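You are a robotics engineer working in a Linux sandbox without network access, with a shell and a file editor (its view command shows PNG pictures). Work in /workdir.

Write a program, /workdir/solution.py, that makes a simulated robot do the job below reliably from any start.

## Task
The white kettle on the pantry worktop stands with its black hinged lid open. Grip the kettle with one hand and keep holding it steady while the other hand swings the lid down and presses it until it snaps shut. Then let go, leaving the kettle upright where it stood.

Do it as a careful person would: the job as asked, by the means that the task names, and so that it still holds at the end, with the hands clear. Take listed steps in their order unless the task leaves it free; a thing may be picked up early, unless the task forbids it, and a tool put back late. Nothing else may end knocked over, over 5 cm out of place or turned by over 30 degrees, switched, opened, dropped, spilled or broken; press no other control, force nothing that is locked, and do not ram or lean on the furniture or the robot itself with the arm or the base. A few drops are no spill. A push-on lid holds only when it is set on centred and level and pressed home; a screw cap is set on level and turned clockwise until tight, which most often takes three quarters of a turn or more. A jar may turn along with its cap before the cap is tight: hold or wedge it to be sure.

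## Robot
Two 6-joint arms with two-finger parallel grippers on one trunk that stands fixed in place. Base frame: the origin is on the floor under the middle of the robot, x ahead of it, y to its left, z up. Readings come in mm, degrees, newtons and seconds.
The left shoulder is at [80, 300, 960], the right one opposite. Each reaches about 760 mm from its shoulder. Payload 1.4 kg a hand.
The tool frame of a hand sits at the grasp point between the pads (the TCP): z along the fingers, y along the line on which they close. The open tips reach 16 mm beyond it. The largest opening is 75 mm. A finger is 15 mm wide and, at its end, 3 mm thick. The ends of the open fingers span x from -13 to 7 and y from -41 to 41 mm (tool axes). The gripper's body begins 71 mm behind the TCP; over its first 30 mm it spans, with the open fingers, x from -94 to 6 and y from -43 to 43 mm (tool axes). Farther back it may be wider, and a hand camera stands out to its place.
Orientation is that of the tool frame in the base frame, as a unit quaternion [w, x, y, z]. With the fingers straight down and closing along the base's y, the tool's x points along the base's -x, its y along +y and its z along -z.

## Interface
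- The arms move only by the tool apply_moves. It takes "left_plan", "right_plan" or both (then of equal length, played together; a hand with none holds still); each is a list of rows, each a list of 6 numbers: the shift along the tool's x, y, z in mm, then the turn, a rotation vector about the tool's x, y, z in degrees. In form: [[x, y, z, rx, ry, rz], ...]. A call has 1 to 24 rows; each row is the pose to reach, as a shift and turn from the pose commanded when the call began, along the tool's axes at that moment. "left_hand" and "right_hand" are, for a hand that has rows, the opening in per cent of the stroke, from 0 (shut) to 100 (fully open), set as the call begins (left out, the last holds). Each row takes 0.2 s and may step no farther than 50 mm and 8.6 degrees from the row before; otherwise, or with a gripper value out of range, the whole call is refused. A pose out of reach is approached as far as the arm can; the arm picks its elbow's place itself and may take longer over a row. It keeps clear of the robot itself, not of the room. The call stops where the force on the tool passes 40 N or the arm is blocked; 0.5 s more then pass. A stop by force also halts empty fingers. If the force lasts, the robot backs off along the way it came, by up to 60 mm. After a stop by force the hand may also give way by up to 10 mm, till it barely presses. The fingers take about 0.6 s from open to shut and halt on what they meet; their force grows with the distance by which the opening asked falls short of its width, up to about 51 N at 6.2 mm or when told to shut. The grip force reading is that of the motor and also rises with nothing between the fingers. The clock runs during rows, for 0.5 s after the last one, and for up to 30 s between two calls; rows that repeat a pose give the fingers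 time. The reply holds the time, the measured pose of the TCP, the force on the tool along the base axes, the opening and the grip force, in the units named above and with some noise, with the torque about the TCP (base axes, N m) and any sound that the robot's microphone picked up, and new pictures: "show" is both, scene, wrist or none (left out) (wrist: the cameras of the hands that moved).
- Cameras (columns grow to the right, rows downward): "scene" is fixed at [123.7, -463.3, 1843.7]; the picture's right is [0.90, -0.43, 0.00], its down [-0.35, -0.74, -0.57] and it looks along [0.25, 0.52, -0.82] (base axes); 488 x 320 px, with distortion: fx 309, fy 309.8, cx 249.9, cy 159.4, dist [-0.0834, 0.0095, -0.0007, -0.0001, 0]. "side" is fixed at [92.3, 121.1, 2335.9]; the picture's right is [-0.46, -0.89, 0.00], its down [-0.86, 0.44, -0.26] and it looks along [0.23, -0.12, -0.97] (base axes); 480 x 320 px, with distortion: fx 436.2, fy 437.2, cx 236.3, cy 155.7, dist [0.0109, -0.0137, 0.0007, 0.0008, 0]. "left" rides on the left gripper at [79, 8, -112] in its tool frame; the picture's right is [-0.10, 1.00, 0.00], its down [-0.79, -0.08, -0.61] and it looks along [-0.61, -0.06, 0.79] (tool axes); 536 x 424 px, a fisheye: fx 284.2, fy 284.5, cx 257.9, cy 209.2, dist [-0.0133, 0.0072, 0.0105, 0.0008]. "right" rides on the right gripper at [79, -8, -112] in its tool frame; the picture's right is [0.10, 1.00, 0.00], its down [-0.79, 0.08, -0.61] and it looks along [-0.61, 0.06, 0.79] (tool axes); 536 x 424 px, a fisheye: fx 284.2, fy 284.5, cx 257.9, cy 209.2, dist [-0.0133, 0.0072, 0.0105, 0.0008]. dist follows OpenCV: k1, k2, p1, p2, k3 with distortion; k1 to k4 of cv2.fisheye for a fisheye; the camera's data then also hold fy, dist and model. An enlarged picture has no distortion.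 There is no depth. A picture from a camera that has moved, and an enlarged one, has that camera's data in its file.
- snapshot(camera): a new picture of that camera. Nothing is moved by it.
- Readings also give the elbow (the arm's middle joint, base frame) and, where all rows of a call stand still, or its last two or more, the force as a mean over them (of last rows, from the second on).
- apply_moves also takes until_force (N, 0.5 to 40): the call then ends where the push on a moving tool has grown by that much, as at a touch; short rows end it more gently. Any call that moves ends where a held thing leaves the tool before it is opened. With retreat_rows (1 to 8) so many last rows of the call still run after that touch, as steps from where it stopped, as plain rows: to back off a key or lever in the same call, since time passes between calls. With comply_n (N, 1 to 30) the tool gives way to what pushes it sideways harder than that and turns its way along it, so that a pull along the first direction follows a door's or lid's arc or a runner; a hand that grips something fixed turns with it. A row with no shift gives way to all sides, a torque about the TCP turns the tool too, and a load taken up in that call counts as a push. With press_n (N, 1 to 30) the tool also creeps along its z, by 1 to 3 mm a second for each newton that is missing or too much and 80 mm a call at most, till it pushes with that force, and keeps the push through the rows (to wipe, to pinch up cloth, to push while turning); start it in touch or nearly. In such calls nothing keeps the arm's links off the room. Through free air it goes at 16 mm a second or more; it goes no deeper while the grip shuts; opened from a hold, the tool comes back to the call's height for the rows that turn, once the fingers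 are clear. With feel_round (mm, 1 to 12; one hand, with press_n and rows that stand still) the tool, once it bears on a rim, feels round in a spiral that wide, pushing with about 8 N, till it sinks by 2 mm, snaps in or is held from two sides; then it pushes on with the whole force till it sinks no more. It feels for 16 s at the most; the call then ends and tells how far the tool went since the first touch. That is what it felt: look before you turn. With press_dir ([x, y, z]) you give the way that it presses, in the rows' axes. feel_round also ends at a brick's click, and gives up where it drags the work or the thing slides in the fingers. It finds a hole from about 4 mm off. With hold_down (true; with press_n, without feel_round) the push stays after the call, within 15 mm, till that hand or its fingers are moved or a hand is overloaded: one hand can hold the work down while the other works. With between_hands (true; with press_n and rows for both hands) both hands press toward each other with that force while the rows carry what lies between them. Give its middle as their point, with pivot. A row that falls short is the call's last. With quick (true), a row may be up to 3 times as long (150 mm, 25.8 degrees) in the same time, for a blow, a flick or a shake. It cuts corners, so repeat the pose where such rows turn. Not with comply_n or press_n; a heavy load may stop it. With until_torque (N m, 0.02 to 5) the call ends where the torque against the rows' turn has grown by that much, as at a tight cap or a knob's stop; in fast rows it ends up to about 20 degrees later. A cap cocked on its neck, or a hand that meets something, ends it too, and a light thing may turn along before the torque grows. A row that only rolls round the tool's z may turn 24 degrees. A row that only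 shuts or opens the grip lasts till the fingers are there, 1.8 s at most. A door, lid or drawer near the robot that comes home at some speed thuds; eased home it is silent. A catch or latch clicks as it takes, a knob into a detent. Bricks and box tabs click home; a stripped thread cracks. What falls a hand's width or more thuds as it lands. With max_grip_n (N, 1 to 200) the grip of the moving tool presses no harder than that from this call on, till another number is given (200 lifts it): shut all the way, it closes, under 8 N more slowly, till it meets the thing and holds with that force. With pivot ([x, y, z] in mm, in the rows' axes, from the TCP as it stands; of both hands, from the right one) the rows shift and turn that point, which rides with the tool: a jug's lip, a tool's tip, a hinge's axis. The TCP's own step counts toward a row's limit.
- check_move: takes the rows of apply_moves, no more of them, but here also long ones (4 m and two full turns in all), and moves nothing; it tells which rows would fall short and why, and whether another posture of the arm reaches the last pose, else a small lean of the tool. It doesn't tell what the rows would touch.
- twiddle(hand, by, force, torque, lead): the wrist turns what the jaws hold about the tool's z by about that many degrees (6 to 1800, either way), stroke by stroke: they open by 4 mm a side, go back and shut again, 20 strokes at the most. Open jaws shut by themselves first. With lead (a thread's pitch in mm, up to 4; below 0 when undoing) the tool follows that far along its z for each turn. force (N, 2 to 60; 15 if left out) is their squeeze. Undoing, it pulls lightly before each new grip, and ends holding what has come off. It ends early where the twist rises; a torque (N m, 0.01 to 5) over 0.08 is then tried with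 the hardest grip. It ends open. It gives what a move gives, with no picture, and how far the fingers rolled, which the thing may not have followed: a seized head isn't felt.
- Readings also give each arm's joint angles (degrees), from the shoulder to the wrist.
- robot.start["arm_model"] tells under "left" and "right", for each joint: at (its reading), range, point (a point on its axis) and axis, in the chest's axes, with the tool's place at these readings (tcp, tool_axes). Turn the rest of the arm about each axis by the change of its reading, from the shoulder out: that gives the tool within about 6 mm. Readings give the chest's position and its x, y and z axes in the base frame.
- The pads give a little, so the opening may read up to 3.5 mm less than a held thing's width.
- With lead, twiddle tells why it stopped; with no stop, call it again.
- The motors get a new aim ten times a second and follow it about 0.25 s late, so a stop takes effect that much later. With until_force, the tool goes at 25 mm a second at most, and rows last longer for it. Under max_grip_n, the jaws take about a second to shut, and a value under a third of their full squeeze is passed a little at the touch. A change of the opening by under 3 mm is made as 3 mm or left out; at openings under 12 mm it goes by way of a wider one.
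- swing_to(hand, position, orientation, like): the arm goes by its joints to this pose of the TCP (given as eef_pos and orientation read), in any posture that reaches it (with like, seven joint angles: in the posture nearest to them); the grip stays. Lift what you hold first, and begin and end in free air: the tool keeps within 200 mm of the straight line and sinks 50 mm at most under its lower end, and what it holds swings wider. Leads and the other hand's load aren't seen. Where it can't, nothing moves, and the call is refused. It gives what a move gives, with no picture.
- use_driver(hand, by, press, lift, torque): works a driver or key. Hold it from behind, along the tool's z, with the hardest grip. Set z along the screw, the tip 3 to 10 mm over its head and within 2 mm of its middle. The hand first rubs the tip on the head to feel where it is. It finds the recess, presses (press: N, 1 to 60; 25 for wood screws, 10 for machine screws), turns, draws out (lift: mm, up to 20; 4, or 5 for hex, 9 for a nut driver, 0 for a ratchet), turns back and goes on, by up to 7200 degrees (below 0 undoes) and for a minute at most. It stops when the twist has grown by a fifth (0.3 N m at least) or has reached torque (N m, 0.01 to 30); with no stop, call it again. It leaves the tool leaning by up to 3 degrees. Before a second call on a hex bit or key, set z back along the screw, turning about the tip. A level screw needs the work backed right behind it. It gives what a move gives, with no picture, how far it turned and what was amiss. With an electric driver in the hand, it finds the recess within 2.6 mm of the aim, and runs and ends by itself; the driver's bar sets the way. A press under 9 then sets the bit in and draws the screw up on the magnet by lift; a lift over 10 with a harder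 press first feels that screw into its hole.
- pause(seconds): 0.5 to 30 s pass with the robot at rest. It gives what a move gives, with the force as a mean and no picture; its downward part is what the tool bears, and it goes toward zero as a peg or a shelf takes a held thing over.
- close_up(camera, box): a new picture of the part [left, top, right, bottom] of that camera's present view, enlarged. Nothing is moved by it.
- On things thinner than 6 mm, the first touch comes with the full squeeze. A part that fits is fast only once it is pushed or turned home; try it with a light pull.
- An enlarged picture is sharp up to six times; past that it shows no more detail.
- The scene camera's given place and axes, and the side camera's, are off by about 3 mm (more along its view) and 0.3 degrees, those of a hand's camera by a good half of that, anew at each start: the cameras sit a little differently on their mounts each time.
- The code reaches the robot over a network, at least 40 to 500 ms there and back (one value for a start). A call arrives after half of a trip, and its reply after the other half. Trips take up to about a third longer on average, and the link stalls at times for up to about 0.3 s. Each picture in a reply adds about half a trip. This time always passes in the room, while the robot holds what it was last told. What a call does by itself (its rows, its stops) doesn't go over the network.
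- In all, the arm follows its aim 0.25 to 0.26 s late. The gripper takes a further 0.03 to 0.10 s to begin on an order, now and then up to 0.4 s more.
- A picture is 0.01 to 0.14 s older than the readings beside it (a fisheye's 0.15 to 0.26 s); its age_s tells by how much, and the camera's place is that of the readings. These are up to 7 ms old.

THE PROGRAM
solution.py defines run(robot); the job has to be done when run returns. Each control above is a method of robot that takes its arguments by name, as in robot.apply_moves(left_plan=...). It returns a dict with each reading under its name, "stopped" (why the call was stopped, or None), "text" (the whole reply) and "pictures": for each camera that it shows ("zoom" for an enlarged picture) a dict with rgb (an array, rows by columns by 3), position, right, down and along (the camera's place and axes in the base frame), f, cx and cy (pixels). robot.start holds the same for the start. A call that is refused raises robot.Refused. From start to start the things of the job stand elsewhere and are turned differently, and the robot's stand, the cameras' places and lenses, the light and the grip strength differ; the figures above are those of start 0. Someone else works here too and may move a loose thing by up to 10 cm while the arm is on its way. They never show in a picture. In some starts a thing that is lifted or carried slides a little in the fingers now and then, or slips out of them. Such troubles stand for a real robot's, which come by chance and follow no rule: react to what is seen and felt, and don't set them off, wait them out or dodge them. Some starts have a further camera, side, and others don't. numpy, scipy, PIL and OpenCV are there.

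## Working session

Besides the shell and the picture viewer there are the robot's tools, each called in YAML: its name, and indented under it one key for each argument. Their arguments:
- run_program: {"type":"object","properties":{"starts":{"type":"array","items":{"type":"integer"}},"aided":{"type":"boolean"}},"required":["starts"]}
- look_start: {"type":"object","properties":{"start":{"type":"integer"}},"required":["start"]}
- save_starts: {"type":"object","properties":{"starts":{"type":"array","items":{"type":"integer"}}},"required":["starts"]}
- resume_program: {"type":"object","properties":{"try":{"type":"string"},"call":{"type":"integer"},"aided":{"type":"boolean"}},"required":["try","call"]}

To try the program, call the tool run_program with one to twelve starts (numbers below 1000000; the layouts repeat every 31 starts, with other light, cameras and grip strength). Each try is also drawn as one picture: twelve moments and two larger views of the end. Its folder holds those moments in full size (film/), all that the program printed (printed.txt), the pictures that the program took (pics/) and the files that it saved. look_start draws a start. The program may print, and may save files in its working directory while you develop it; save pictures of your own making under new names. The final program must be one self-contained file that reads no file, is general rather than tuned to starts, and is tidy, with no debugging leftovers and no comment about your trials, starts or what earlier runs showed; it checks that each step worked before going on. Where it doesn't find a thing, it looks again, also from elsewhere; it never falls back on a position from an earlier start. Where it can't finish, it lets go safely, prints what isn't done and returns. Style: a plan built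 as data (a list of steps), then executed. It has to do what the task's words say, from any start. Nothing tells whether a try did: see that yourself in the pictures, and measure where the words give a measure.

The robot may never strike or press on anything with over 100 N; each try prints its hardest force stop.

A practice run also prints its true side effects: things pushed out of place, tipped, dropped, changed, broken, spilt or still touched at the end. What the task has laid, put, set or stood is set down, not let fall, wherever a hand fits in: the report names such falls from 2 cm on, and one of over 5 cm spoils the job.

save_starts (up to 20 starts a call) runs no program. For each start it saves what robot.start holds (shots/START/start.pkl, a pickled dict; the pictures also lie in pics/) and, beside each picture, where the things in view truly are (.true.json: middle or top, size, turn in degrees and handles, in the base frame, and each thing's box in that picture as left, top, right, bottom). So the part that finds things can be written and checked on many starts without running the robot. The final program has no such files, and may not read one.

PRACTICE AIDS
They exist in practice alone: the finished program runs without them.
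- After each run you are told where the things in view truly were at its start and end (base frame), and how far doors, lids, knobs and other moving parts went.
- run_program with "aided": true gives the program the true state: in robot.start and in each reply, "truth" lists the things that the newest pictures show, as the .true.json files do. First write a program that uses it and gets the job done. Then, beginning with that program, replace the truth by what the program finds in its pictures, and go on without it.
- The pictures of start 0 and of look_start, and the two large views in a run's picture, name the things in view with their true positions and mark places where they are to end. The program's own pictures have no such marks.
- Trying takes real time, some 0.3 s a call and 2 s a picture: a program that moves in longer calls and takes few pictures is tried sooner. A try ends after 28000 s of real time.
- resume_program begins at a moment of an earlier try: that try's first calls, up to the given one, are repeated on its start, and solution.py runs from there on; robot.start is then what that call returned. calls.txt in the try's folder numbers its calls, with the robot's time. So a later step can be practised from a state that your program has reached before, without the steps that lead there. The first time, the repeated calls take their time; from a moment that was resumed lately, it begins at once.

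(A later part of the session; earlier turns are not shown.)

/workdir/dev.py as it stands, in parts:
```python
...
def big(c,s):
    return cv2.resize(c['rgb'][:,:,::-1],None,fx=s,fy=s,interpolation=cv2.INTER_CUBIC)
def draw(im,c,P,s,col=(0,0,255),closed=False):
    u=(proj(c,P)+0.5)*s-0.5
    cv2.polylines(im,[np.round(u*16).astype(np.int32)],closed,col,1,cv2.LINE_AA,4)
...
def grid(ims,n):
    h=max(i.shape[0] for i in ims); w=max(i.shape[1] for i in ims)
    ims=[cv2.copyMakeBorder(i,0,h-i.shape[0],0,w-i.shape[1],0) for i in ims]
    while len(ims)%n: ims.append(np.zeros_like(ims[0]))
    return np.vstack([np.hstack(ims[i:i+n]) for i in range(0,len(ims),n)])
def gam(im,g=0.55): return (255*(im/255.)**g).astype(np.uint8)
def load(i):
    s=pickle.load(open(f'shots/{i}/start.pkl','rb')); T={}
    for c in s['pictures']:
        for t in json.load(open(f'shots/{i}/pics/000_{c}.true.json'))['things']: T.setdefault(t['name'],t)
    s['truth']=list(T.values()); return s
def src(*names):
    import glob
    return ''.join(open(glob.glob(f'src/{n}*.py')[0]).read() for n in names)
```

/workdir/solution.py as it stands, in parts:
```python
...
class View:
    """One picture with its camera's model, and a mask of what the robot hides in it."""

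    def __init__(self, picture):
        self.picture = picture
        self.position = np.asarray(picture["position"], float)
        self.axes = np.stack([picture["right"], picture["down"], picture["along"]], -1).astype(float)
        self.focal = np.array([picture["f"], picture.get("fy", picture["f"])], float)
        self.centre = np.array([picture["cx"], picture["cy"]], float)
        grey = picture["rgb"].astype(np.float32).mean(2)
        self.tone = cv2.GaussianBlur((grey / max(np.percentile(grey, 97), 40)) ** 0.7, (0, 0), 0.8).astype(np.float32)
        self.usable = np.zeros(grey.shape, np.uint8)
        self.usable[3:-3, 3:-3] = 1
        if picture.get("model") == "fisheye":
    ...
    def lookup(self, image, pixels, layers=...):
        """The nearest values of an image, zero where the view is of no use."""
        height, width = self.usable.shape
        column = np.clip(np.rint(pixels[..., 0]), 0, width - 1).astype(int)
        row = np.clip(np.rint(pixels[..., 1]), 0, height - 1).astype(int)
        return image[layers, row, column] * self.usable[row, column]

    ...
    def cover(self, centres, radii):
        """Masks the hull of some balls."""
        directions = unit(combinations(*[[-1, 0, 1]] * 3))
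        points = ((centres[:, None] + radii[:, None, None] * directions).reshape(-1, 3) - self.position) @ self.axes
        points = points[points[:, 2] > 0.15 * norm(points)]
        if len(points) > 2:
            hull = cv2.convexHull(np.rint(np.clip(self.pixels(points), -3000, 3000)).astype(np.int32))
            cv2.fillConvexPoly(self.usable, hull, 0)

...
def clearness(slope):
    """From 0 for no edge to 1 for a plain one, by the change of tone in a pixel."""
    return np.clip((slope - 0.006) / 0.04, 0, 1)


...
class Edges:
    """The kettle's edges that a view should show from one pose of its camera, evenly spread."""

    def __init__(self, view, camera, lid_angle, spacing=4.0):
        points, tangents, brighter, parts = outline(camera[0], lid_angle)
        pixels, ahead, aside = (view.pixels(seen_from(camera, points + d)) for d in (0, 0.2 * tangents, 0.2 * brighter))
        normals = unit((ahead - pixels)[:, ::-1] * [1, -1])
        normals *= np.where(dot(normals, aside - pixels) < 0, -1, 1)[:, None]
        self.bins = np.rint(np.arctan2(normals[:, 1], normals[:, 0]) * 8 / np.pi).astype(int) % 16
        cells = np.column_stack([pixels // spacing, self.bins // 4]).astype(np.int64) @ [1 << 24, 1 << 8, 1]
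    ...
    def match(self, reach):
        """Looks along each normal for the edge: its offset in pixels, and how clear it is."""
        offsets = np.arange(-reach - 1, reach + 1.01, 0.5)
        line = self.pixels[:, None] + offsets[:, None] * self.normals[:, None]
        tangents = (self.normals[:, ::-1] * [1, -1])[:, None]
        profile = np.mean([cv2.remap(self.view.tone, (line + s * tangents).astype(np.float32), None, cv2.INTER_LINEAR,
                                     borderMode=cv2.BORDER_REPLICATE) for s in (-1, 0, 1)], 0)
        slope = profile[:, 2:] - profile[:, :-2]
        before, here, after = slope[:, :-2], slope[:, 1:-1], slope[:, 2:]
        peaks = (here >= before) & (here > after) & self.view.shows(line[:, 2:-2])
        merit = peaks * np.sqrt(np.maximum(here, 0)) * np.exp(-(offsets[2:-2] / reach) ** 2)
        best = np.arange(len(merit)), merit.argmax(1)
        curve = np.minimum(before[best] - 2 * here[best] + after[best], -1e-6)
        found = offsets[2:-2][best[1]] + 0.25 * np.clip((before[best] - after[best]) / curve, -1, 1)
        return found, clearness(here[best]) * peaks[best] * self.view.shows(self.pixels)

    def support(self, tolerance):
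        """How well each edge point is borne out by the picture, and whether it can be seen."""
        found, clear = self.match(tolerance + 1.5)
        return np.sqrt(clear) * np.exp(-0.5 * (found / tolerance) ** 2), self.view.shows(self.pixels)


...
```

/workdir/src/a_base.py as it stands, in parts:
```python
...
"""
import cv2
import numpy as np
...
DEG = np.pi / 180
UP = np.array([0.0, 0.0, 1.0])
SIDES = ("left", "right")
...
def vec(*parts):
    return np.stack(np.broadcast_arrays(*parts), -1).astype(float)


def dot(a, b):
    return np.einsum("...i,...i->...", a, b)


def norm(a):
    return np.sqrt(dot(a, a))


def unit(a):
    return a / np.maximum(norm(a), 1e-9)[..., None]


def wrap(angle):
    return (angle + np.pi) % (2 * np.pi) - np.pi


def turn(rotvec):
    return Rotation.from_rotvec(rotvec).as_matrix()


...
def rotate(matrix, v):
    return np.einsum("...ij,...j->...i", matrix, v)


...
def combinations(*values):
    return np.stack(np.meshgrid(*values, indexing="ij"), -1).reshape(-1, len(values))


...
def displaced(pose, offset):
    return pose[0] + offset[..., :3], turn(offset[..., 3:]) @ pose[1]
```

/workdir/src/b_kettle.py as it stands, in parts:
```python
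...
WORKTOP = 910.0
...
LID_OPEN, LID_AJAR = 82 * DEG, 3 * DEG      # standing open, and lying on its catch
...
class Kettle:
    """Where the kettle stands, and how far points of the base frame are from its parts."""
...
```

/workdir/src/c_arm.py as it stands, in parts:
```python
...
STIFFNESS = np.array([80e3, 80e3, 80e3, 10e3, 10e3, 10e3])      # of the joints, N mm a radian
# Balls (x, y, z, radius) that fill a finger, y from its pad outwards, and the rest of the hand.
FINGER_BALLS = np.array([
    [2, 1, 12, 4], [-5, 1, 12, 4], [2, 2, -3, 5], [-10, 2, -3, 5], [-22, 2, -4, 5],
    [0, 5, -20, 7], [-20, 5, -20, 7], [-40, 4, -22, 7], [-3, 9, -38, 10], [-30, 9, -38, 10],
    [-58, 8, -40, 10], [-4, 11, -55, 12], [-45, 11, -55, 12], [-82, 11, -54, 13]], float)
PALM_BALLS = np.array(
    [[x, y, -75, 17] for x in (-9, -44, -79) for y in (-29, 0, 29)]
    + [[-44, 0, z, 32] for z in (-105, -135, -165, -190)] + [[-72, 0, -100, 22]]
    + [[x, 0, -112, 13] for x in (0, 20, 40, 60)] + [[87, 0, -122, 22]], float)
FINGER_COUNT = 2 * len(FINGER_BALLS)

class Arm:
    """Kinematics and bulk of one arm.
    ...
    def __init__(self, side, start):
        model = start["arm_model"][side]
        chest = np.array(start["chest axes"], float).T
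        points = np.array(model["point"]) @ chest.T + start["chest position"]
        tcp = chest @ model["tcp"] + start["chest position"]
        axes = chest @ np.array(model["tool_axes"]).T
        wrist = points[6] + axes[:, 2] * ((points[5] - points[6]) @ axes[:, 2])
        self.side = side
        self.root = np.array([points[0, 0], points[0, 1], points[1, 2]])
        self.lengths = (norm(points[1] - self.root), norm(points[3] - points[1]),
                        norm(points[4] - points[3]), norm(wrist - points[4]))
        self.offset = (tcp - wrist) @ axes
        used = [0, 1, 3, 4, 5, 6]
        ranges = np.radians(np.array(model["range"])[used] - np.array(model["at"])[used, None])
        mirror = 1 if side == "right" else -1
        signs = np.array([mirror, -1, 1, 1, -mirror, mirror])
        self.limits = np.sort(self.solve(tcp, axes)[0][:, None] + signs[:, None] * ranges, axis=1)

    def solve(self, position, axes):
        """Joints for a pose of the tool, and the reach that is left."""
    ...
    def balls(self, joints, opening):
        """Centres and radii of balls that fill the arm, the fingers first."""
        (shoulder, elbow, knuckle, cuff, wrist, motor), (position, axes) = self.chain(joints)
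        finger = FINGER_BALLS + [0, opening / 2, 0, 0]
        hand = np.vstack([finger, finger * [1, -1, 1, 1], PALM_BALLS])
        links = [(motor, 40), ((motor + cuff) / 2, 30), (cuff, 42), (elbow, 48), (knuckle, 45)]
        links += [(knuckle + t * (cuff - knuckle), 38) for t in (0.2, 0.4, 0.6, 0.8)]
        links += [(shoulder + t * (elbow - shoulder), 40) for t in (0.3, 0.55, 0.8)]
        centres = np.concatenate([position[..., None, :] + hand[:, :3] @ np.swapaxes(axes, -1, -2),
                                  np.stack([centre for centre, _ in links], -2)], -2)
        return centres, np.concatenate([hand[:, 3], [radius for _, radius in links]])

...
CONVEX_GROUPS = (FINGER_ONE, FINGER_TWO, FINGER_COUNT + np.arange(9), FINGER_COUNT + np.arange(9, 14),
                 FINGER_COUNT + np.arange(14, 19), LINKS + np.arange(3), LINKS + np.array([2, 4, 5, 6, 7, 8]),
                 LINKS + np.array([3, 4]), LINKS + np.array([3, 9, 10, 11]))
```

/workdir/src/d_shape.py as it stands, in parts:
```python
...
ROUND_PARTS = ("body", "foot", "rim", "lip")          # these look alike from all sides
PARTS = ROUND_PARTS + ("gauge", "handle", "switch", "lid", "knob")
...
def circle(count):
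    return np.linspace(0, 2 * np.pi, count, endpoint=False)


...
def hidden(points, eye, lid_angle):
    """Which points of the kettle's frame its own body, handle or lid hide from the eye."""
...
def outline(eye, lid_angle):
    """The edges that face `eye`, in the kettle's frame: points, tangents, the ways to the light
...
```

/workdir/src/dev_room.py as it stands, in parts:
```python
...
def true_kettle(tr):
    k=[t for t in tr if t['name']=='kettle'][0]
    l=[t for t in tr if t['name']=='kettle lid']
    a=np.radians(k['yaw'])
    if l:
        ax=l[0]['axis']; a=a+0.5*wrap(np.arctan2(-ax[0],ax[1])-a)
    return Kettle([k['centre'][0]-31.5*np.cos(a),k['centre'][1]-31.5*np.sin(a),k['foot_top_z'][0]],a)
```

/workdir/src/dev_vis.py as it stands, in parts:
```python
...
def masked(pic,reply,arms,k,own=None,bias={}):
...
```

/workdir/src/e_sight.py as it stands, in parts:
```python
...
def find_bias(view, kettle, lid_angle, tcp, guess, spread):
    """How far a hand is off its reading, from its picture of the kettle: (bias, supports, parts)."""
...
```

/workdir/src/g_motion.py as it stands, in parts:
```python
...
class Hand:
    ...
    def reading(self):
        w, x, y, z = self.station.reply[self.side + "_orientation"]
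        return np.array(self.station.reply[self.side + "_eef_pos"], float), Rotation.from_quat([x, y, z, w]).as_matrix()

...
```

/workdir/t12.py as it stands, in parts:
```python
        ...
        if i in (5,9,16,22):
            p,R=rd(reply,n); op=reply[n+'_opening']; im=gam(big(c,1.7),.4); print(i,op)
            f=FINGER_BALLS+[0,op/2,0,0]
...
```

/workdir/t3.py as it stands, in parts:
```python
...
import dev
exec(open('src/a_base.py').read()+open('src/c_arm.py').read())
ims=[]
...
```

run_program:
  starts: [4]
  aided: true

```text
start 4: the program ran to its end; ended at 34 s after 21 calls; force stops 0; side effects: none; picture: runs/012_start4/film.png
truly, at the start (base frame, mm): kettle middle [571.0, 19.0, 1008.0], turned 174.0 degrees; kettle lid middle [549.0, 21.0, 1166.0], turned to 81.9 degrees (shut 0.0, open 82.0); bread roll middle [598.0, 240.0, 933.0]; mug middle [598.0, -260.0, 957.0], turned -72.0 degrees; teaspoon middle [578.0, -430.0, 917.0], turned 10.0 degrees; kettle switch middle [556.0, 118.0, 932.0], turned to -0.0 degrees (shut 0.0, open 14.0); side plate middle [598.0, 480.0, 920.0], turned 0.0 degrees; pantry unit cupboard door middle [527.0, -178.0, 515.0], turned to 0.0 degrees (shut 0.0, open 94.0); snack cupboard second door middle [507.0, 380.0, 480.0], turned to 0.0 degrees (shut 0.0, open 92.0); mug middle [651.0, 670.0, 957.0], turned 0.0 degrees
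truly, at the end (base frame, mm): kettle middle [571.0, 19.0, 1008.0], turned 174.0 degrees; kettle lid middle [549.0, 21.0, 1166.0], turned to 81.9 degrees (shut 0.0, open 82.0); mug middle [598.0, -260.0, 957.0], turned -72.0 degrees; teaspoon middle [578.0, -430.0, 917.0], turned 10.0 degrees; bread roll middle [598.0, 240.0, 933.0]; kettle switch middle [556.0, 118.0, 932.0], turned to -0.0 degrees (shut 0.0, open 14.0); side plate middle [598.0, 480.0, 920.0], turned 0.0 degrees; coffee machine switch middle [793.0, -398.0, 928.0], turned to -7.0 degrees (shut -7.0, open 7.0); coffee jug middle [848.0, -340.0, 1016.0], turned -180.0 degrees
truly, parts that move: kettle lid turns from 0 (shut) to 82 (open) degrees: 81.9 at the start, 81.9 to 81.9 on the way, 81.9 at the end; kettle switch turns from 0 (shut) to 14 (open) degrees: -0 at the start, -0 to -0 on the way, -0 at the end; pantry unit cupboard door turns from 0 (shut) to 94 (open) degrees: 0 at the start, 0 to 0 on the way, 0 at the end; snack cupboard second door turns from 0 (shut) to 92 (open) degrees: 0 at the start, 0 to 0 on the way, 0 at the end; coffee machine switch turns from -7 (shut) to 7 (open) degrees: -7 at the start, -7 to -7 on the way, -7 at the end
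left [ 20. 111.  93.  77. -48.  50.]
right [ -7. 118. 118.   6.  17.  -2.]
right [ -8. 104. 106.  11.  68. -12.]
right [-18. 113. 125.  -6.  28.  87.]
```

```bash
cd /workdir; python3 - <<'EOF'
s=open('src/c_arm.py').read()
a=s.index('FINGER_BALLS = '); b=s.index('FINGER_COUNT = ')
s=s[:a]+'''FINGER_BALLS = np.array([
    [2, 2, 12, 4], [-7, 2, 12, 4], [2, 3, -3, 4], [-10, 3, -3, 4], [-22, 3, -4, 4],
    [0, 7, -21, 7], [-20, 7, -21, 7], [-40, 6, -23, 6], [-4, 11, -40, 11], [-30, 11, -40, 11],
    [-58, 9, -42, 9], [-7, 14, -58, 14], [-44, 14, -58, 14], [-80, 14, -60, 14]], float)
PALM_BALLS = np.array(
    [[x, y, -84, 16] for x in (-9, -44, -79) for y in (-28, 0, 28)]
    + [[-44, 0, z, 32] for z in (-105, -135, -165, -190)] + [[-72, 0, -100, 22]]
    + [[x, 0, -112, 13] for x in (0, 20, 40, 60)] + [[87, 0, -122, 22]], float)
'''+s[b:]
open('src/c_arm.py','w').write(s)
EOF
cat > t13.py <<'EOF'
from dev import *
exec(src('a_','b_','c_','d_','e_','f_','g_','dev_room','dev_vis'))
D=pickle.load(open('runs/012_start4/log.pkl','rb')); L=D['log']; reply=dict(D['start']); ims=[];k=true_kettle(D['start']['truth']); arms={s:Arm(s,D['start']) for s in SIDES}
for i,e in enumerate(L):
    reply.update(e['r'])
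    for n,c in (e['r'].get('pictures') or {}).items():
        if n=='right':
            v=masked(c,reply,arms,k,n); b,sup,parts=find_bias(v,k,LID_OPEN,rd(reply,n)[0],np.zeros(6),np.array([10,10,10,3*DEG,3*DEG,3*DEG])); print(b[:3].round(),(b[3:]/DEG).round(1),sup.mean(),len(sup))
            if sup.mean()>.65: bias=b
        if n=='zoom':
            pose=displaced(rd(reply,'right'),bias); C,r=arms['right'].balls(arms['right'].solve(*pose)[0],75); im=gam(big(c,1.35),.6)
            for ctr,rr in zip(C,r):
                d=unit(ctr-c['position']); a=unit(np.cross(d,[.3,.5,.8])); t=circle(24)[:,None]
                draw(im,c,ctr+rr*(np.cos(t)*a+np.sin(t)*np.cross(d,a)),1.35,(0,255,0),True)
            ims.append(im)
cv2.imwrite('pics/z.png',grid(ims[::2]+ims[1::2],3))
EOF
python3 t13.py
```

```text
[-4.  1.  8.] [ 2.8 -1.9 -0.7] 0.7428218374664358 130
[-5. -1.  5.] [ 1.1  0.1 -0.6] 0.7097491022895095 166
[0. 0. 0.] [0. 0. 0.] nan 0/workdir/t13.py:8: RuntimeWarning: Mean of empty slice.
  v=masked(c,reply,arms,k,n); b,sup,parts=find_bias(v,k,LID_OPEN,rd(reply,n)[0],np.zeros(6),np.array([10,10,10,3*DEG,3*DEG,3*DEG])); print(b[:3].round(),(b[3:]/DEG).round(1),sup.mean(),len(sup))
numpy/_core/_methods.py:144: RuntimeWarning: invalid value encountered in scalar divide
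  ret = ret.dtype.type(ret / rcount)
/workdir/t13.py:9: RuntimeWarning: Mean of empty slice.
  if sup.mean()>.65: bias=b
```

View /workdir/pics/z.png

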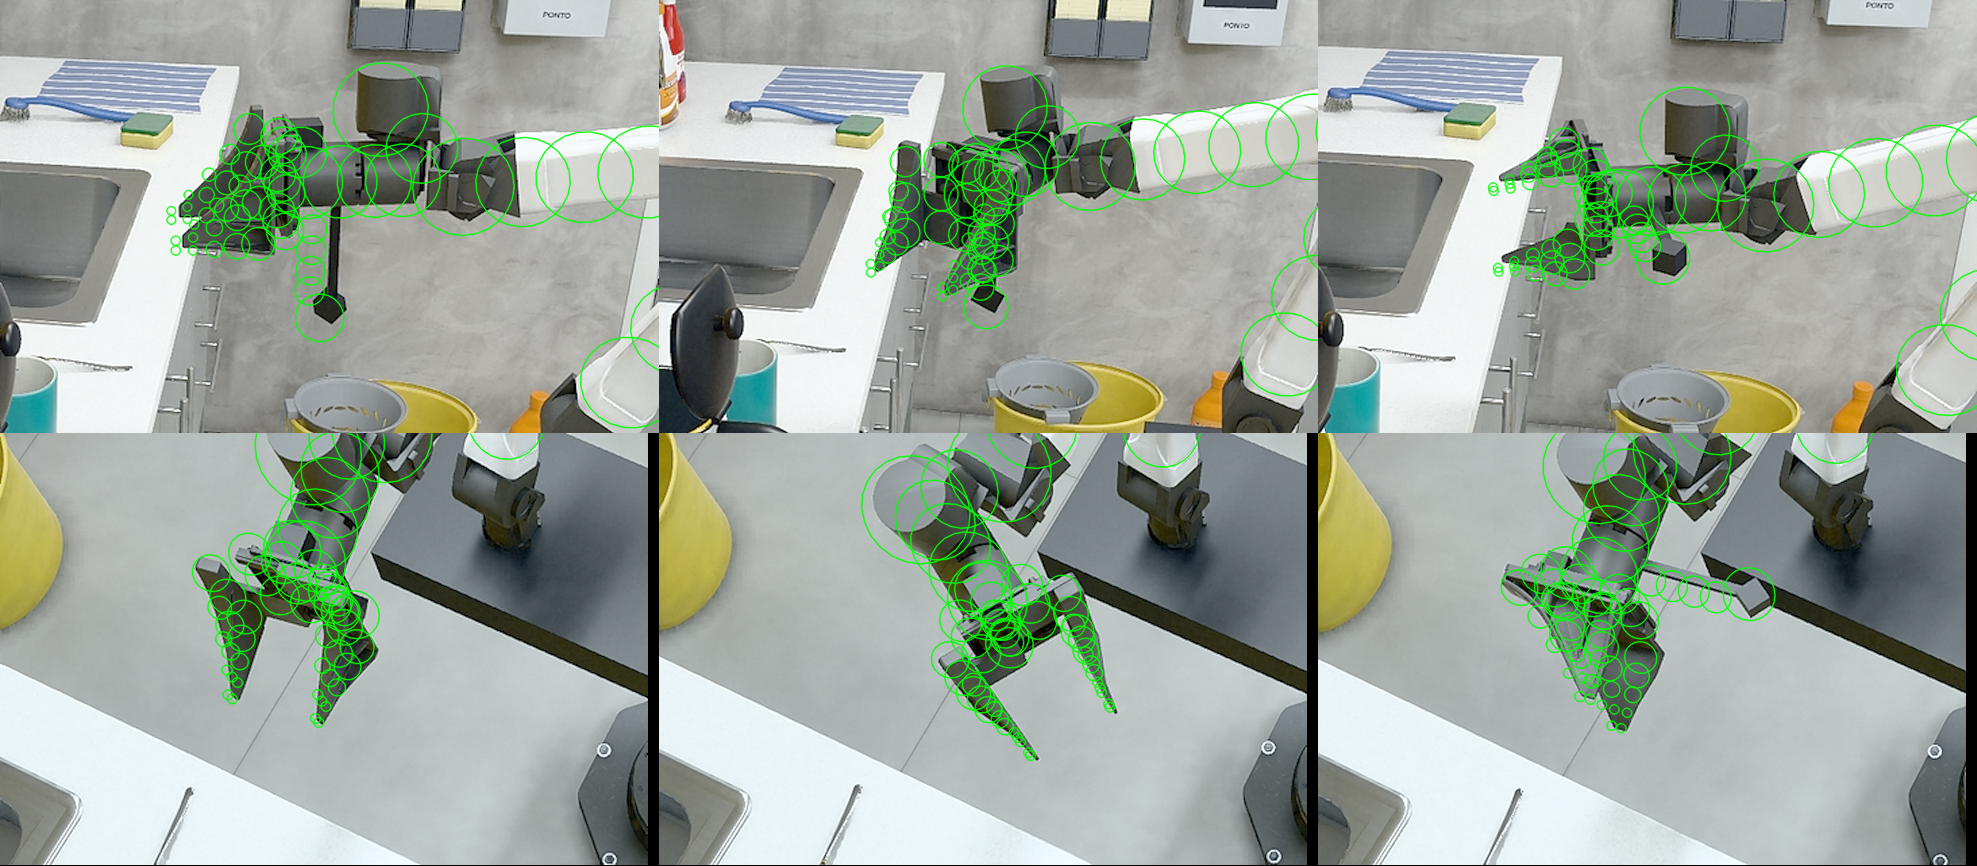

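```bash
cd /workdir; cat > t14.py <<'EOF'
from dev import *
exec(src('a_','b_','c_','d_','e_','f_','g_','dev_room','dev_vis'))
np.set_printoptions(linewidth=200,suppress=True)
for run in ('005_start10','011_start0','011_start5','011_start20'):
    D=pickle.load(open(f'runs/{run}/log.pkl','rb')); L=D['log']; k=true_kettle(D['start']['truth']); arms={s:Arm(s,D['start']) for s in SIDES}
    for side in SIDES:
      reply=dict(D['start']); print(run,side)
      for i,e in enumerate(L):
        reply.update(e['r'])
        for n,c in (e['r'].get('pictures') or {}).items():
            if n==side and e['tag'] in ('ready','orbit','pre2','app50','lidpre','behind'):
                v=masked(c,reply,arms,k,n); p,R=rd(reply,n)
                b,sup,parts=find_bias(v,k,LID_OPEN,p,np.zeros(6),np.array([14,14,14,3*DEG,3*DEG,3*DEG]))
                q=arms[n].solve(p,R)[0]; q2=arms[n].solve(*displaced((p,R),b))[0]
                print('  q',(q/DEG).round().astype(int),'base',b[:3].round(),(b[3:]/DEG).round(1),'tool',(b[:3]@R).round(),(b[3:]@R/DEG).round(1),'dq',((q2-q)/DEG).round(1))
EOF
python3 t14.py
```

```text
005_start10 left
  q [ 15 102  59 100 -32  40] base [-4. -6. -6.] [-1.   4.   0.7] tool [ 4. -7.  5.] [ 1.7  2.7 -2.7] dq [-1.7 -1.4 -0.9  2.3  1.2 -2.5]
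  q [-47  83  61  37  22 -33] base [  8.   4. -23.] [3.6 2.9 0.4] tool [16. 16. 11.] [-2.7  3.2  2. ] dq [ 1.1 -2.  -0.7  3.  -0.5  0.7]
  q [-43  69  47  37  18 -32] base [  7.   2. -24.] [3.6 3.2 0.4] tool [17. 15. 11.] [-2.8  3.5  1.8] dq [ 0.7 -3.  -2.8  4.5 -0.1  0.5]
005_start10 right
  q [-15 102  59 100  33 -40] base [-1.  1.  5.] [-0.2 -1.3  2.7] tool [-4.  1. -3.] [-1.2 -0.9 -2.6] dq [-0.6 -0.6 -1.7  1.6  1.9 -3.3]
  q [  2  99 100  34  42 -25] base [-4. -3.  2.] [-0.7 -2.   2.5] tool [ 0.  1. -5.] [-1.4 -0.8 -2.9] dq [-1.   0.6  0.4  0.7  2.4 -3.6]
  q [  8  92  99  24  37 -20] base [-4. -2.  1.] [-1.1 -1.4  2.8] tool [ 1.  2. -5.] [-1.8 -0.1 -2.8] dq [-0.8  0.5 -0.   1.6  2.3 -3.7]
011_start0 left
  q [ 17 104  62  98 -36  41] base [-0.  4. -2.] [-0.2  2.9  1.4] tool [ 3.  3. -1.] [ 0.2  2.3 -2.3] dq [ 0.3 -2.3 -2.6  2.8  1.2 -0.7]
  q [  0  85  86  50 -55  96] base [ 1.  4. -6.] [1.  3.2 1.8] tool [ 6. -4. -0.] [ 1.4  1.7 -3. ] dq [-0.1 -1.2 -1.8  2.6  1.9 -1.5]
  q [ -69   79   83   52   58 -103] base [ 1.  3. -2.] [ 0.7 -1.5  1.7] tool [-2.  3.  1.] [ 0.  -2.3 -0.1] dq [-0.5 -0.7 -0.   1.   2.5 -1.8]
  q [-66  95  82  75  63  55] base [-5.  4. -1.] [-0.3 -3.1 -0. ] tool [ 3. -5. -4.] [-2.9  0.9 -0.8] dq [-1.2  2.5  4.5 -4.1  3.   0.6]
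011_start0 right
  q [-17 104  62  98  36 -40] base [-7. -5.  4.] [-4.5 -5.1  4.1] tool [ 2. -0. -9.] [ 1.3 -1.6 -7.7] dq [-1.5  3.1  2.  -0.6  1.1 -7.6]
  q [   7   81   64   73   38 -103] base [ 0. -1.  9.] [-2.2 -6.2  3.7] tool [-2. -6. -7.] [ 1.7  0.7 -7.4] dq [-0.3  2.3  2.4 -2.2  0.  -6.4]
  q [ 72  59  52  83 -59 102] base [-9. 12. -4.] [-4.5  0.8  2. ] tool [13.  5. -7.] [ 0.6 -0.2 -4.9] dq [ 1.6 -5.2 -7.9  6.4 -0.4 -0.9]
  q [ 49 121 140   2 -20 -10] base [-7. -1.  3.] [-4.4 -4.6  3.2] tool [-2.  3. -8.] [-0.3 -2.2 -6.8] dq [ 2.6  2.4  2.3 -1.8 -1.6 -6.6]
011_start5 left
  q [ 17 104  62  98 -36  41] base [-4.  1.  6.] [-0.1 -0.2  0.3] tool [-1. -1. -7.] [-0.2 -0.2 -0.2] dq [ 0.8 -0.2 -1.8  1.7 -0.4  0.4]
  q [  3  65  54  73 -51 101] base [1. 6. 2.] [-0.8 -0.1  0.7] tool [ 3.  1. -6.] [-0.8 -0.2 -0.6] dq [ 0.9  0.2  0.  -0.2 -0.8 -0.4]
  q [ -63   72   81   42   63 -100] base [-3. -3. -7.] [0.6 0.4 0.3] tool [ 7.  4. -1.] [-0.6 -0.2  0.5] dq [-0.6 -1.4 -1.   1.9  0.4 -1.8]
  q [ -3  95  78  66 -52 -64] base [-6. -0.  2.] [ 0.3 -0.  -0. ] tool [ 6.  1. -3.] [-0.2 -0.1  0.1] dq [-0.2  1.1  0.3  1.   0.3  0.1]
011_start5 right
  q [-17 104  61  98  36 -40] base [-2. -4. -1.] [-3.2 -0.8  1.1] tool [ 3. -2. -3.] [ 1.3  1.1 -3. ] dq [ 0.5  0.6  0.2  0.2 -2.  -2.5]
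  q [ 16  69  46  74  25 -83] base [ 3. -1.  1.] [-2.7 -2.1  1.1] tool [ 2. -3. -1.] [ 0.1  1.8 -3.1] dq [ 0.5  0.  -0.1 -0.  -2.1 -2.7]
  q [ 68  64  76  21 -59  83] base [-5.  1. -0.] [-3.2 -0.9  0.1] tool [ 2. -0. -5.] [ 0.  -1.1 -3.1] dq [ 1.  -0.6 -1.1  1.2 -1.9 -2.2]
  q [31 87 71 56 27 81] base [-1.  5. -2.] [-2.5 -2.3  0.9] tool [ 3. -0.  4.] [ 1.  -1.3 -3.1] dq [ 1.5 -0.8 -1.7  1.4 -2.6 -2.5]
011_start20 left
  q [ 17 104  61  99 -36  41] base [-2.  4.  5.] [ 0.7 -0.7  0.4] tool [-1.  2. -6.] [-0.9 -0.2  0.5] dq [ 1.  -0.1 -1.4  1.  -0.   1. ]
  q [ -1  73  69  51 -48  93] base [-3.  3.  4.] [ 0.4 -1.3  0.8] tool [-2.  1. -6.] [-1.1  0.9  0.8] dq [ 0.1  1.8  2.1 -1.8  0.8 -0.3]
  q [-60  65  65  45  52 -91] base [-7. -3.  1.] [ 0.7 -1.5  0.4] tool [ 3. -0. -6.] [ 0.8 -1.5  0.4] dq [-1.4  0.   0.5 -0.3  2.4 -0.3]
  q [-17  79  51  81 -42 -66] base [-3. -3.  1.] [ 1.2 -1.7  0.3] tool [ 4. -0.  1.] [-0.2 -1.5  1.4] dq [-1.   1.1  0.7 -0.9  2.1 -0.1]
011_start20 right
  q [-17 105  63  98  36 -40] base [-4. -5.  5.] [ 1.4 -0.7  0. ] tool [ 1. -2. -8.] [-0.5 -1.4  0.6] dq [-3.3 -0.4 -1.2  2.1  3.2 -2.3]
  q [   8   66   39   81   28 -102] base [-6. -5. -2.] [ 2.1  0.  -1.3] tool [ 2.  7. -4.] [ 1.5 -0.7  1.9] dq [-1.   3.3  5.9 -3.7  1.5  1.7]
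  q [ 59  62  64  53 -60  82] base [-3.  2. -4.] [ 1.3 -0.8 -0.1] tool [ 5. -1. -2.] [-0.6 -0.2  1.4] dq [ 0.5  0.6  2.3 -2.3 -0.4  1.1]
  q [ 36  97 107  22 -15 -11] base [-5.  1. -0.] [ 1.3 -0.2  0.5] tool [ 1.  3. -4.] [-0.7 -0.9  0.7] dq [ 0.2  1.3  1.7 -1.1  0.6  0.7]
```

```bash
cd /workdir; python3 - <<'EOF'
s=open('src/a_base.py').read()
s+='''

def chained(a, b):
    """Pose b, given in the frame of pose a."""
    return a[0] + rotate(a[1], b[0]), a[1] @ b[1]


def inverse(pose):
    back = np.swapaxes(pose[1], -1, -2)
    return -rotate(back, pose[0]), back


def as_pose(offset):
    return offset[..., :3], turn(offset[..., 3:])
'''
open('src/a_base.py','w').write(s)
s=open('src/c_arm.py').read()
s=s.replace("    + [[x, 0, -112, 13] for x in (0, 20, 40, 60)] + [[87, 0, -122, 22]], float)\n","    + [[x, 4, -125, 9] for x in (0, 22, 44, 64)] + [[86, 9, -121, 17]], float)\n")
s=s.replace("and the rest of the hand.","and the rest of the left hand.")
s=s.replace("        signs = np.array([mirror, -1, 1, 1, -mirror, mirror])\n","        signs = np.array([mirror, -1, 1, 1, -mirror, mirror])\n        self.palm = PALM_BALLS * [1, -mirror, 1, 1]\n")
s=s.replace("finger * [1, -1, 1, 1], PALM_BALLS])","finger * [1, -1, 1, 1], self.palm])")
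open('src/c_arm.py','w').write(s)
EOF
cat > src/e_sight.py <<'EOF'


# ---------------------------------------------------------------- seeing

HAND_DOUBT = np.array([11, 11, 11, 3 * DEG, 3 * DEG, 4 * DEG])       # how far a tool may be off its reading
MOUNT_DOUBT = np.array([3, 3, 5, 0.3 * DEG, 0.3 * DEG, 0.3 * DEG])   # and a fixed camera off its given pose
KNOWN = np.full(6, 1e-4)
PLAIN_FIT = 0.55            # mean support of an outline that truly lies on the kettle


class View:
    """One picture with its camera's model, and a mask of what the robot hides in it.

    `mount` is the pose, as read, of what carries the camera: a tool, or the camera itself.
    A bias is the shift and turn, in the mount's axes, from there to where it truly is.
    """

    def __init__(self, picture, mount=None):
        self.picture = picture
        self.position = np.asarray(picture["position"], float)
        axes = np.stack([picture["right"], picture["down"], picture["along"]], -1).astype(float)
        self.on_hand = mount is not None
        self.mount = mount if self.on_hand else (self.position, axes)
        self.seat = chained(inverse(self.mount), (self.position, axes))
        self.doubt = HAND_DOUBT if self.on_hand else MOUNT_DOUBT
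        self.focal = np.array([picture["f"], picture.get("fy", picture["f"])], float)
        self.centre = np.array([picture["cx"], picture["cy"]], float)
        grey = picture["rgb"].astype(np.float32).mean(2)
        self.tone = cv2.GaussianBlur((grey / max(np.percentile(grey, 97), 40)) ** 0.7, (0, 0), 0.8).astype(np.float32)
        self.usable = np.zeros(grey.shape, np.uint8)
        self.usable[3:-3, 3:-3] = 1
        if picture.get("model") == "fisheye":
            rows, columns = np.indices(grey.shape)
            self.usable[np.hypot(columns - self.centre[0], rows - self.centre[1]) > 1.05 * self.focal[0]] = 0

    def camera(self, bias=np.zeros(6)):
        return chained(chained(self.mount, as_pose(bias)), self.seat)

    def camera_at(self, kettle, shift, bias):
        """The camera's pose in the frame of the kettle, once that is shifted by x, y, z and yaw."""
        placed = (kettle.position + shift[..., :3], turn((kettle.yaw + shift[..., 3:]) * UP))
        return chained(inverse(placed), self.camera(bias))

    def project(self, points, camera=None):
        """Pixels of points, seen from a camera posed in their frame; both may be batches."""
        position, axes = camera or self.camera()
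        x, y, z = np.moveaxis((points - position[..., None, :]) @ axes, -1, 0)
        model, k = self.picture.get("model"), self.picture.get("dist")
        if model == "fisheye":
            r = np.hypot(x, y) + 1e-9
            t = np.minimum(np.arctan2(r, z), 1.7)
            scale = t * (1 + t * t * (k[0] + t * t * (k[1] + t * t * (k[2] + t * t * k[3])))) / r
            return vec(x * scale, y * scale) * self.focal + self.centre
        x, y = x / np.maximum(z, 1), y / np.maximum(z, 1)
        if k is not None:
            r2 = np.minimum(x * x + y * y, 1.5)
            scale = 1 + r2 * (k[0] + r2 * (k[1] + r2 * k[4]))
            x, y = (x * scale + 2 * k[2] * x * y + k[3] * (r2 + 2 * x * x),
                    y * scale + 2 * k[3] * x * y + k[2] * (r2 + 2 * y * y))
        return vec(x, y) * self.focal + self.centre

    def lookup(self, image, pixels, layers=...):
        """The nearest values of an image, zero where the view is of no use."""
        height, width = self.usable.shape
        column = np.clip(np.rint(pixels[..., 0]), 0, width - 1).astype(int)
        row = np.clip(np.rint(pixels[..., 1]), 0, height - 1).astype(int)
        return image[layers, row, column] * self.usable[row, column]

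    def shows(self, pixels):
        return self.lookup(self.usable, pixels) > 0

    def cover(self, centres, radii):
        """Masks the hull of some balls."""
        points = (centres[:, None] + radii[:, None, None] * unit(combinations(*[[-1, 0, 1]] * 3))).reshape(-1, 3)
        points = points[unit(points - self.position) @ self.picture["along"] > 0.15]
        if len(points) > 2:
            hull = cv2.convexHull(np.rint(np.clip(self.project(points), -3000, 3000)).astype(np.int32))
            cv2.fillConvexPoly(self.usable, hull, 0)

    @cached_property
    def edge_maps(self):
        """For 16 directions, how clearly the picture brightens that way at or near each pixel."""
        dx, dy = (cv2.Sobel(self.tone, cv2.CV_32F, *order, scale=0.125) for order in ((1, 0), (0, 1)))
        strength, direction = clearness(np.hypot(dx, dy)), np.arctan2(dy, dx)
        width = 9 if self.on_hand else 5
        disc = cv2.getStructuringElement(cv2.MORPH_ELLIPSE, (width, width))
        maps = []
        for angle in circle(16):
            aligned = np.clip((np.cos(direction - np.float32(angle)) - 0.82) / 0.12, 0, 1)
            maps.append(cv2.GaussianBlur(cv2.dilate(strength * aligned, disc), (0, 0), 0.4 * width))
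        return np.array(maps)


def clearness(slope):
    """From 0 for no edge to 1 for a plain one, by the change of tone in a pixel."""
    return np.clip((slope - 0.006) / 0.04, 0, 1)


def direction_index(vectors):
    return np.rint(np.arctan2(vectors[..., 1], vectors[..., 0]) * 8 / np.pi).astype(int) % 16


class Edges:
    """The kettle's edges that a view should show from one pose of its camera, evenly spread."""

    def __init__(self, view, camera, lid_angle, spacing=4.0):
        points, tangents, lighter, parts = outline(camera[0], lid_angle)
        pixels, ahead, aside = (view.project(points + step, camera) for step in (0, 0.2 * tangents, 0.2 * lighter))
        normals = unit((ahead - pixels)[:, ::-1] * [1, -1])
        normals *= np.where(dot(normals, aside - pixels) < 0, -1, 1)[:, None]
        directions = direction_index(normals)
        cells = np.column_stack([pixels // spacing, directions // 4]).astype(np.int64) @ [1 << 24, 1 << 8, 1]
        keep = np.unique(cells, return_index=True)[1]
        keep = keep[~hidden(points[keep], camera[0], lid_angle)]
        self.view, self.points, self.parts = view, points[keep], parts[keep]
        self.pixels, self.normals, self.directions = pixels[keep], normals[keep], directions[keep]

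    def rough_scores(self, cameras):
        """How near the edges come to those of the picture from each of these camera poses."""
        pixels = self.view.project(self.points, cameras)
        return self.view.lookup(self.view.edge_maps, pixels, self.directions).mean(-1)

    def match(self, reach):
        """Looks along each normal for the edge: its offset in pixels, and how clear it is."""
        offsets = np.arange(-reach - 1, reach + 1.01, 0.5)
        line = self.pixels[:, None] + offsets[:, None] * self.normals[:, None]
        tangents = (self.normals[:, ::-1] * [1, -1])[:, None]
        profile = np.mean([cv2.remap(self.view.tone, (line + s * tangents).astype(np.float32), None, cv2.INTER_LINEAR,
                                     borderMode=cv2.BORDER_REPLICATE) for s in (-1, 0, 1)], 0)
        slope = profile[:, 2:] - profile[:, :-2]
        before, here, after = slope[:, :-2], slope[:, 1:-1], slope[:, 2:]
        peaks = (here >= before) & (here > after) & self.view.shows(line[:, 2:-2])
        merit = peaks * np.sqrt(np.maximum(here, 0)) * np.exp(-(offsets[2:-2] / reach) ** 2)
        best = np.arange(len(merit)), merit.argmax(1)
        curve = np.minimum(before[best] - 2 * here[best] + after[best], -1e-6)
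        found = offsets[2:-2][best[1]] + 0.25 * np.clip((before[best] - after[best]) / curve, -1, 1)
        return found, clearness(here[best]) * peaks[best] * self.view.shows(self.pixels)


class Fit:
    """How well a view bears out the kettle's outline, point by point."""

    def __init__(self, view, kettle, lid_angle, shift, bias):
        self.kettle = Kettle(kettle.position + shift[:3], kettle.yaw + shift[3])
        self.bias = bias
        edges = Edges(view, view.camera_at(kettle, shift, bias), lid_angle)
        found, clear = edges.match(3)
        seen = view.shows(edges.pixels)
        self.support, self.parts = (np.sqrt(clear) * np.exp(-0.5 * (found / 1.5) ** 2))[seen], edges.parts[seen]
        self.count = len(self.support)
        self.quality = self.support.sum() / (self.count + 10)
        self.evidence = (self.support - 0.3).sum()


def align(views, kettle, lid_angle, guess, spread, start, reaches):
    """Moves the kettle's edges onto those of the pictures.

    The unknowns are the kettle's shift and then each view's bias. `guess` and `spread` say what
    is known of them, and `reaches` how many pixels far each round looks for an edge.
    """
    x = np.array(start, float)
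    for reach in reaches:
        probes = x + 1e-3 * np.diag(spread)
        rows, misses, weights = [], [], []
        for i, view in enumerate(views):
            own = slice(4 + 6 * i, 10 + 6 * i)
            edges = Edges(view, view.camera_at(kettle, x[:4], x[own]), lid_angle)
            probed = view.project(edges.points, view.camera_at(kettle, probes[:, :4], probes[:, own]))
            found, clear = edges.match(reach)
            rows.append(1e3 * dot(probed - edges.pixels, edges.normals).T)
            misses.append(found)
            weights.append(0.1 * clear)
        rows, misses, weights = np.vstack(rows), np.concatenate(misses), np.concatenate(weights)
        step, scale = np.zeros(len(x)), max(0.3 * reach, 0.8)
        for width in (3, 2, 1.5, 1, 1):
            trust = weights / (1 + ((misses - rows @ step) / (width * scale)) ** 2) ** 2
            step = np.linalg.solve(rows.T @ (trust[:, None] * rows) + np.eye(len(x)),
                                   rows.T @ (trust * misses) - (x - guess) / spread)
        x = x + step * spread
    return x


def lock_on(view, kettle, lid_angle, shift_doubt, bias, bias_doubt):
    """The best fit of one view, searching round the kettle and the bias as they are supposed to be."""
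    guess, spread = np.concatenate([np.zeros(4), bias]), np.concatenate([shift_doubt, bias_doubt])
    edges = Edges(view, view.camera_at(kettle, guess[:4], bias), lid_angle, spacing=9.0)
    random = np.random.default_rng(0)
    trials, starts = guess + spread * random.normal(size=(2500, 10)), [guess]
    for shrink in (0.3, 0.12, 0):
        scores = edges.rough_scores(view.camera_at(kettle, trials[:, :4], trials[:, 4:]))
        leaders = trials[np.argsort(0.003 * norm((trials - guess) / spread) ** 2 - scores)[:25]]
        trials = np.vstack([leaders, np.repeat(leaders, 40, 0) + shrink * spread * random.normal(size=(1000, 10))])
        starts += list(leaders[:2 if shrink else 1])
    ends = [align([view], kettle, lid_angle, guess, spread, start, (14, 10, 7, 5, 4, 3)) for start in starts]
    return max((Fit(view, kettle, lid_angle, x[:4], x[4:]) for x in ends), key=lambda fit: fit.evidence)


# ---------------------------------------------------------------- finding the kettle

WORK_AREA = np.array([[300, -400, WORKTOP], [800, 400, WORKTOP + 310]])      # within reach of both hands


def likely_places(view, lid_angle, count):
    """Where the view shows something like the kettle's round parts, the likeliest first."""
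    (near, right, _), (far, left, _) = WORK_AREA
    heights = np.arange(-42, 43, 14) if view.on_hand else np.zeros(1)
    step = 12 if view.on_hand else 7
    places = combinations(np.arange(near, far, step), np.arange(right, left, step), WORKTOP + heights)
    middles = view.project(places + 100 * UP)
    to_eye = view.position - places
    away = np.hypot(to_eye[:, 0], to_eye[:, 1])
    band = np.where(norm(to_eye) > 220, np.arctan2(to_eye[:, 2], away) // (6 * DEG), np.nan)
    scores = np.zeros(len(places))
    for members in (np.flatnonzero(band == value) for value in np.unique(band[~np.isnan(band)])):
        eye = vec(np.median(away[members]), 0, np.median(to_eye[members, 2]))
        points, tangents, lighter, parts = outline(eye, lid_angle)
        keep = np.flatnonzero(parts < len(ROUND_PARTS))[::3]
        across = np.cross(tangents[keep], eye - points[keep])
        across = unit(across * np.sign(dot(across, lighter[keep]))[:, None])
        facing = turn(-np.arctan2(to_eye[members, 1], to_eye[members, 0])[:, None] * UP)
        pixels, aside = (view.project(places[members, None] + p @ facing) for p in (points[keep], points[keep] + across))
        found = view.lookup(view.edge_maps, pixels, direction_index(aside - pixels))
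        scores[members] = found.sum(1) / (0.5 * view.shows(pixels).sum(1) + 0.5 * len(keep))
    for _ in range(count):
        best = np.argmax(scores)
        yield places[best]
        scores[norm(middles - middles[best]) < 35 * view.focal[0] / norm(to_eye[best])] = -1


def sightings(view, lid_angle):
    """Kettles that one view plainly shows."""
    rough = []
    for place in likely_places(view, lid_angle, 5):
        for yaw in circle(24):
            camera = view.camera_at(Kettle(place, yaw), np.zeros(4), np.zeros(6))
            rough.append((Edges(view, camera, lid_angle, 7.0).rough_scores(camera), Kettle(place, yaw)))
    fits = []
    for _, kettle in sorted(rough, key=lambda entry: -entry[0])[:4]:
        doubt = np.array([15, 15, 8, 9 * DEG])
        found = lock_on(view, kettle, lid_angle, doubt, np.zeros(6), view.doubt).kettle
        level = Kettle([*found.position[:2], WORKTOP], found.yaw)
        fits.append(lock_on(view, level, lid_angle, doubt * [1, 1, 0.3, 0.6], np.zeros(6), view.doubt))
    return [fit.kettle for fit in sorted(fits, key=lambda fit: -fit.evidence)[:2] if fit.quality > 0.45]


def fit_together(views, kettle, lid_angle):
    """The fit of every view to one kettle, which is placed to suit them all."""
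    loose = np.array([12, 12, 12, 0, 0, 0])
    biases = [lock_on(view, kettle, lid_angle, KNOWN[:4], np.zeros(6), np.maximum(view.doubt, loose)).bias for view in views]
    guess = np.concatenate([[0, 0, WORKTOP - kettle.position[2], 0], np.zeros(6 * len(views))])
    spread = np.concatenate([[40, 40, 4, 15 * DEG]] + [view.doubt for view in views])
    x = align(views, kettle, lid_angle, guess, spread, np.concatenate([np.zeros(4)] + biases), (8, 6, 5, 4, 3))
    return [Fit(view, kettle, lid_angle, x[:4], bias) for view, bias in zip(views, x[4:].reshape(-1, 6))]


def find_kettle(views, lid_angles):
    """The lid's angle and the views' fits, if two of them agree on a kettle."""
    for view in views:
        options = [(angle, fit_together(views, kettle, angle))
                   for kettle in sightings(view, lid_angles[0]) for angle in lid_angles]
        options = [option for option in options if sum(fit.quality > PLAIN_FIT for fit in option[1]) >= 2]
        if options:
            return max(options, key=lambda option: sum(fit.evidence for fit in option[1]))
    return None
EOF
sed -i 's/^import cv2$/from functools import cached_property\n\nimport cv2/' src/a_base.py
cat > src/dev_vis.py <<'EOF'

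def rd(r,s):
    w,x,y,z=r[s+'_orientation']; return np.array(r[s+'_eef_pos']),Rotation.from_quat([x,y,z,w]).as_matrix()
def masked(pic,reply,arms,k,own=None,bias={}):
    v=View(pic,rd(reply,own) if own else None)
    for s,a in arms.items():
        pose=rd(reply,s)
        if s!=own and s in bias: pose=chained(pose,as_pose(bias[s]))
        C,r=a.balls(a.solve(*pose)[0],reply[s+'_opening'])
        for n,g in enumerate(CONVEX_GROUPS):
            if s==own and n>3: continue
            if s==own or k is None or norm(C[g]-v.position).min()<norm(k.position+100*UP-v.position)+60: v.cover(C[g],r[g]+(2 if s==own else 8))
    return v
def picture(v,k,bias,ang,s=1.2,text=''):
    im=dev.gam(dev.big(v.picture,s),.65)
    m=cv2.resize(v.usable,im.shape[1::-1],interpolation=cv2.INTER_NEAREST)==0; im[m]=im[m]*[1,.75,.75]
    if k is not None:
      e=Edges(v,v.camera_at(k,np.zeros(4),bias),ang); f,c=e.match(3); sup=np.sqrt(c)*np.exp(-.5*(f/1.5)**2)
      for u,q,ok in zip((e.pixels+.5)*s-.5,sup,v.shows(e.pixels)):
        if ok: cv2.circle(im,(int(round(u[0])),int(round(u[1]))),1,(0,int(255*min(1,1.5*q)),int(255*min(1,2*(1-q)))),-1)
    cv2.putText(im,text,(5,20),0,.6,(255,0,255),2); return im
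def partsup(f): return ' '.join(f'{n[:3]}{f.support[f.parts==i].mean():.2f}/{(f.parts==i).sum()}' for i,n in enumerate(PARTS) if (f.parts==i).any())
import dev
EOF
cat > t15.py <<'EOF'
from dev import *
import time
exec(src('a_','b_','c_','d_','e_','f_','g_','dev_room','dev_vis'))
np.set_printoptions(linewidth=200,suppress=True)
def err(a,k): return np.round([*(a.position-k.position),wrap(a.yaw-k.yaw)/DEG],0)
for run in ('011_start0','011_start5','011_start20'):
    D=pickle.load(open(f'runs/{run}/log.pkl','rb')); L=D['log']; k=true_kettle(D['start']['truth']); arms={s:Arm(s,D['start']) for s in SIDES}
    reply=dict(D['start']); V=[]
    for i,e in enumerate(L[:10]):
        reply.update(e['r'])
        for n,c in (e['r'].get('pictures') or {}).items():
            if n in SIDES or n=='zoom':
                v=masked(c,reply,arms,None,n if n in SIDES else None); V.append(v); t=time.time()
                print(run,n,[np.round(p-k.position) for p in likely_places(v,LID_OPEN,2)],[err(a,k) for a in sightings(v,LID_OPEN)],round(time.time()-t,1))
    t=time.time(); ang,fits=find_kettle(V,(LID_OPEN,LID_AJAR)); print(ang/DEG,err(fits[0].kettle,k),[(round(f.quality,2),f.count) for f in fits],round(time.time()-t,1))
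EOF
export OMP_NUM_THREADS=1 OPENBLAS_NUM_THREADS=1; python3 t15.py | sed 's/array//g; s/np.float64//g'
```

```text
011_start0 zoom [([4., 8., 0.]), ([-66., -97.,   0.])] [([ 4.,  7., -0.,  0.]), ([ 4.,  7., -0.,  0.])] 2.0
011_start0 right [([ 6.,  1., 14.]), ([ 342., -311.,  -42.])] [([16.,  1., -0., -3.]), ([14.,  2., -0., -2.])] 2.0
011_start0 left [([-6.,  1., 14.]), ([-18., 361.,  14.])] [([ 0., -5.,  0., -1.]), ([-2., -7.,  0., -2.])] 2.0
011_start0 zoom [([-2.,  1.,  0.]), ([228.,  15.,   0.])] [([ 0., -0., -0.,  0.]), ([ 0., -0., -0.,  0.])] 1.8
82.0 [ 2.  3. -1.  0.] [((0.8), 350), ((0.82), 233), ((0.74), 190), ((0.78), 269)] 5.0
011_start5 zoom [([  79., -206.,    0.]), ([93., 88.,  0.])] [] 1.9
011_start5 right [([36., 37.,  0.]), ([ 228., -347.,   14.])] [] 1.7
011_start5 left [([-0.,  1.,  0.]), ([ 228., -455.,   42.])] [([ 3., -2., -0., -0.]), ([ 2., -4., -0., -1.])] 2.0
011_start5 zoom [([2., 4., 0.]), ([ 16., 235.,   0.])] [([ 0.,  1.,  0., -0.]), ([ 0.,  1.,  0., -0.])] 1.6
82.0 [ 2.  1.  1. -0.] [((0.58), 94), ((0.74), 150), ((0.74), 286), ((0.8), 222)] 8.1
011_start20 zoom [([-0., -5.,  0.]), ([ 105., -117.,    0.])] [([ 7.,  1., -1., -1.]), ([ 7.,  1., -1., -1.])] 1.9
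011_start20 right [([ -0.,  -2., -14.]), ([ 240., -290.,  -14.])] [([ 5.,  2., -0., -1.]), ([ 3.,  4., -0., -0.])] 1.9
011_start20 left [([-0., -2.,  0.]), ([-192., -218.,   14.])] [([ 0., -8., -0., -1.]), ([ 2., -5., -0., -0.])] 1.9
011_start20 zoom [([-0.,  2.,  0.]), ([161.,  37.,   0.])] [([-1.,  3.,  0.,  0.]), ([-1.,  2.,  0.,  0.])] 1.8
82.0 [ 3.  2. -2. -0.] [((0.62), 222), ((0.77), 158), ((0.73), 206), ((0.79), 255)] 4.7
```

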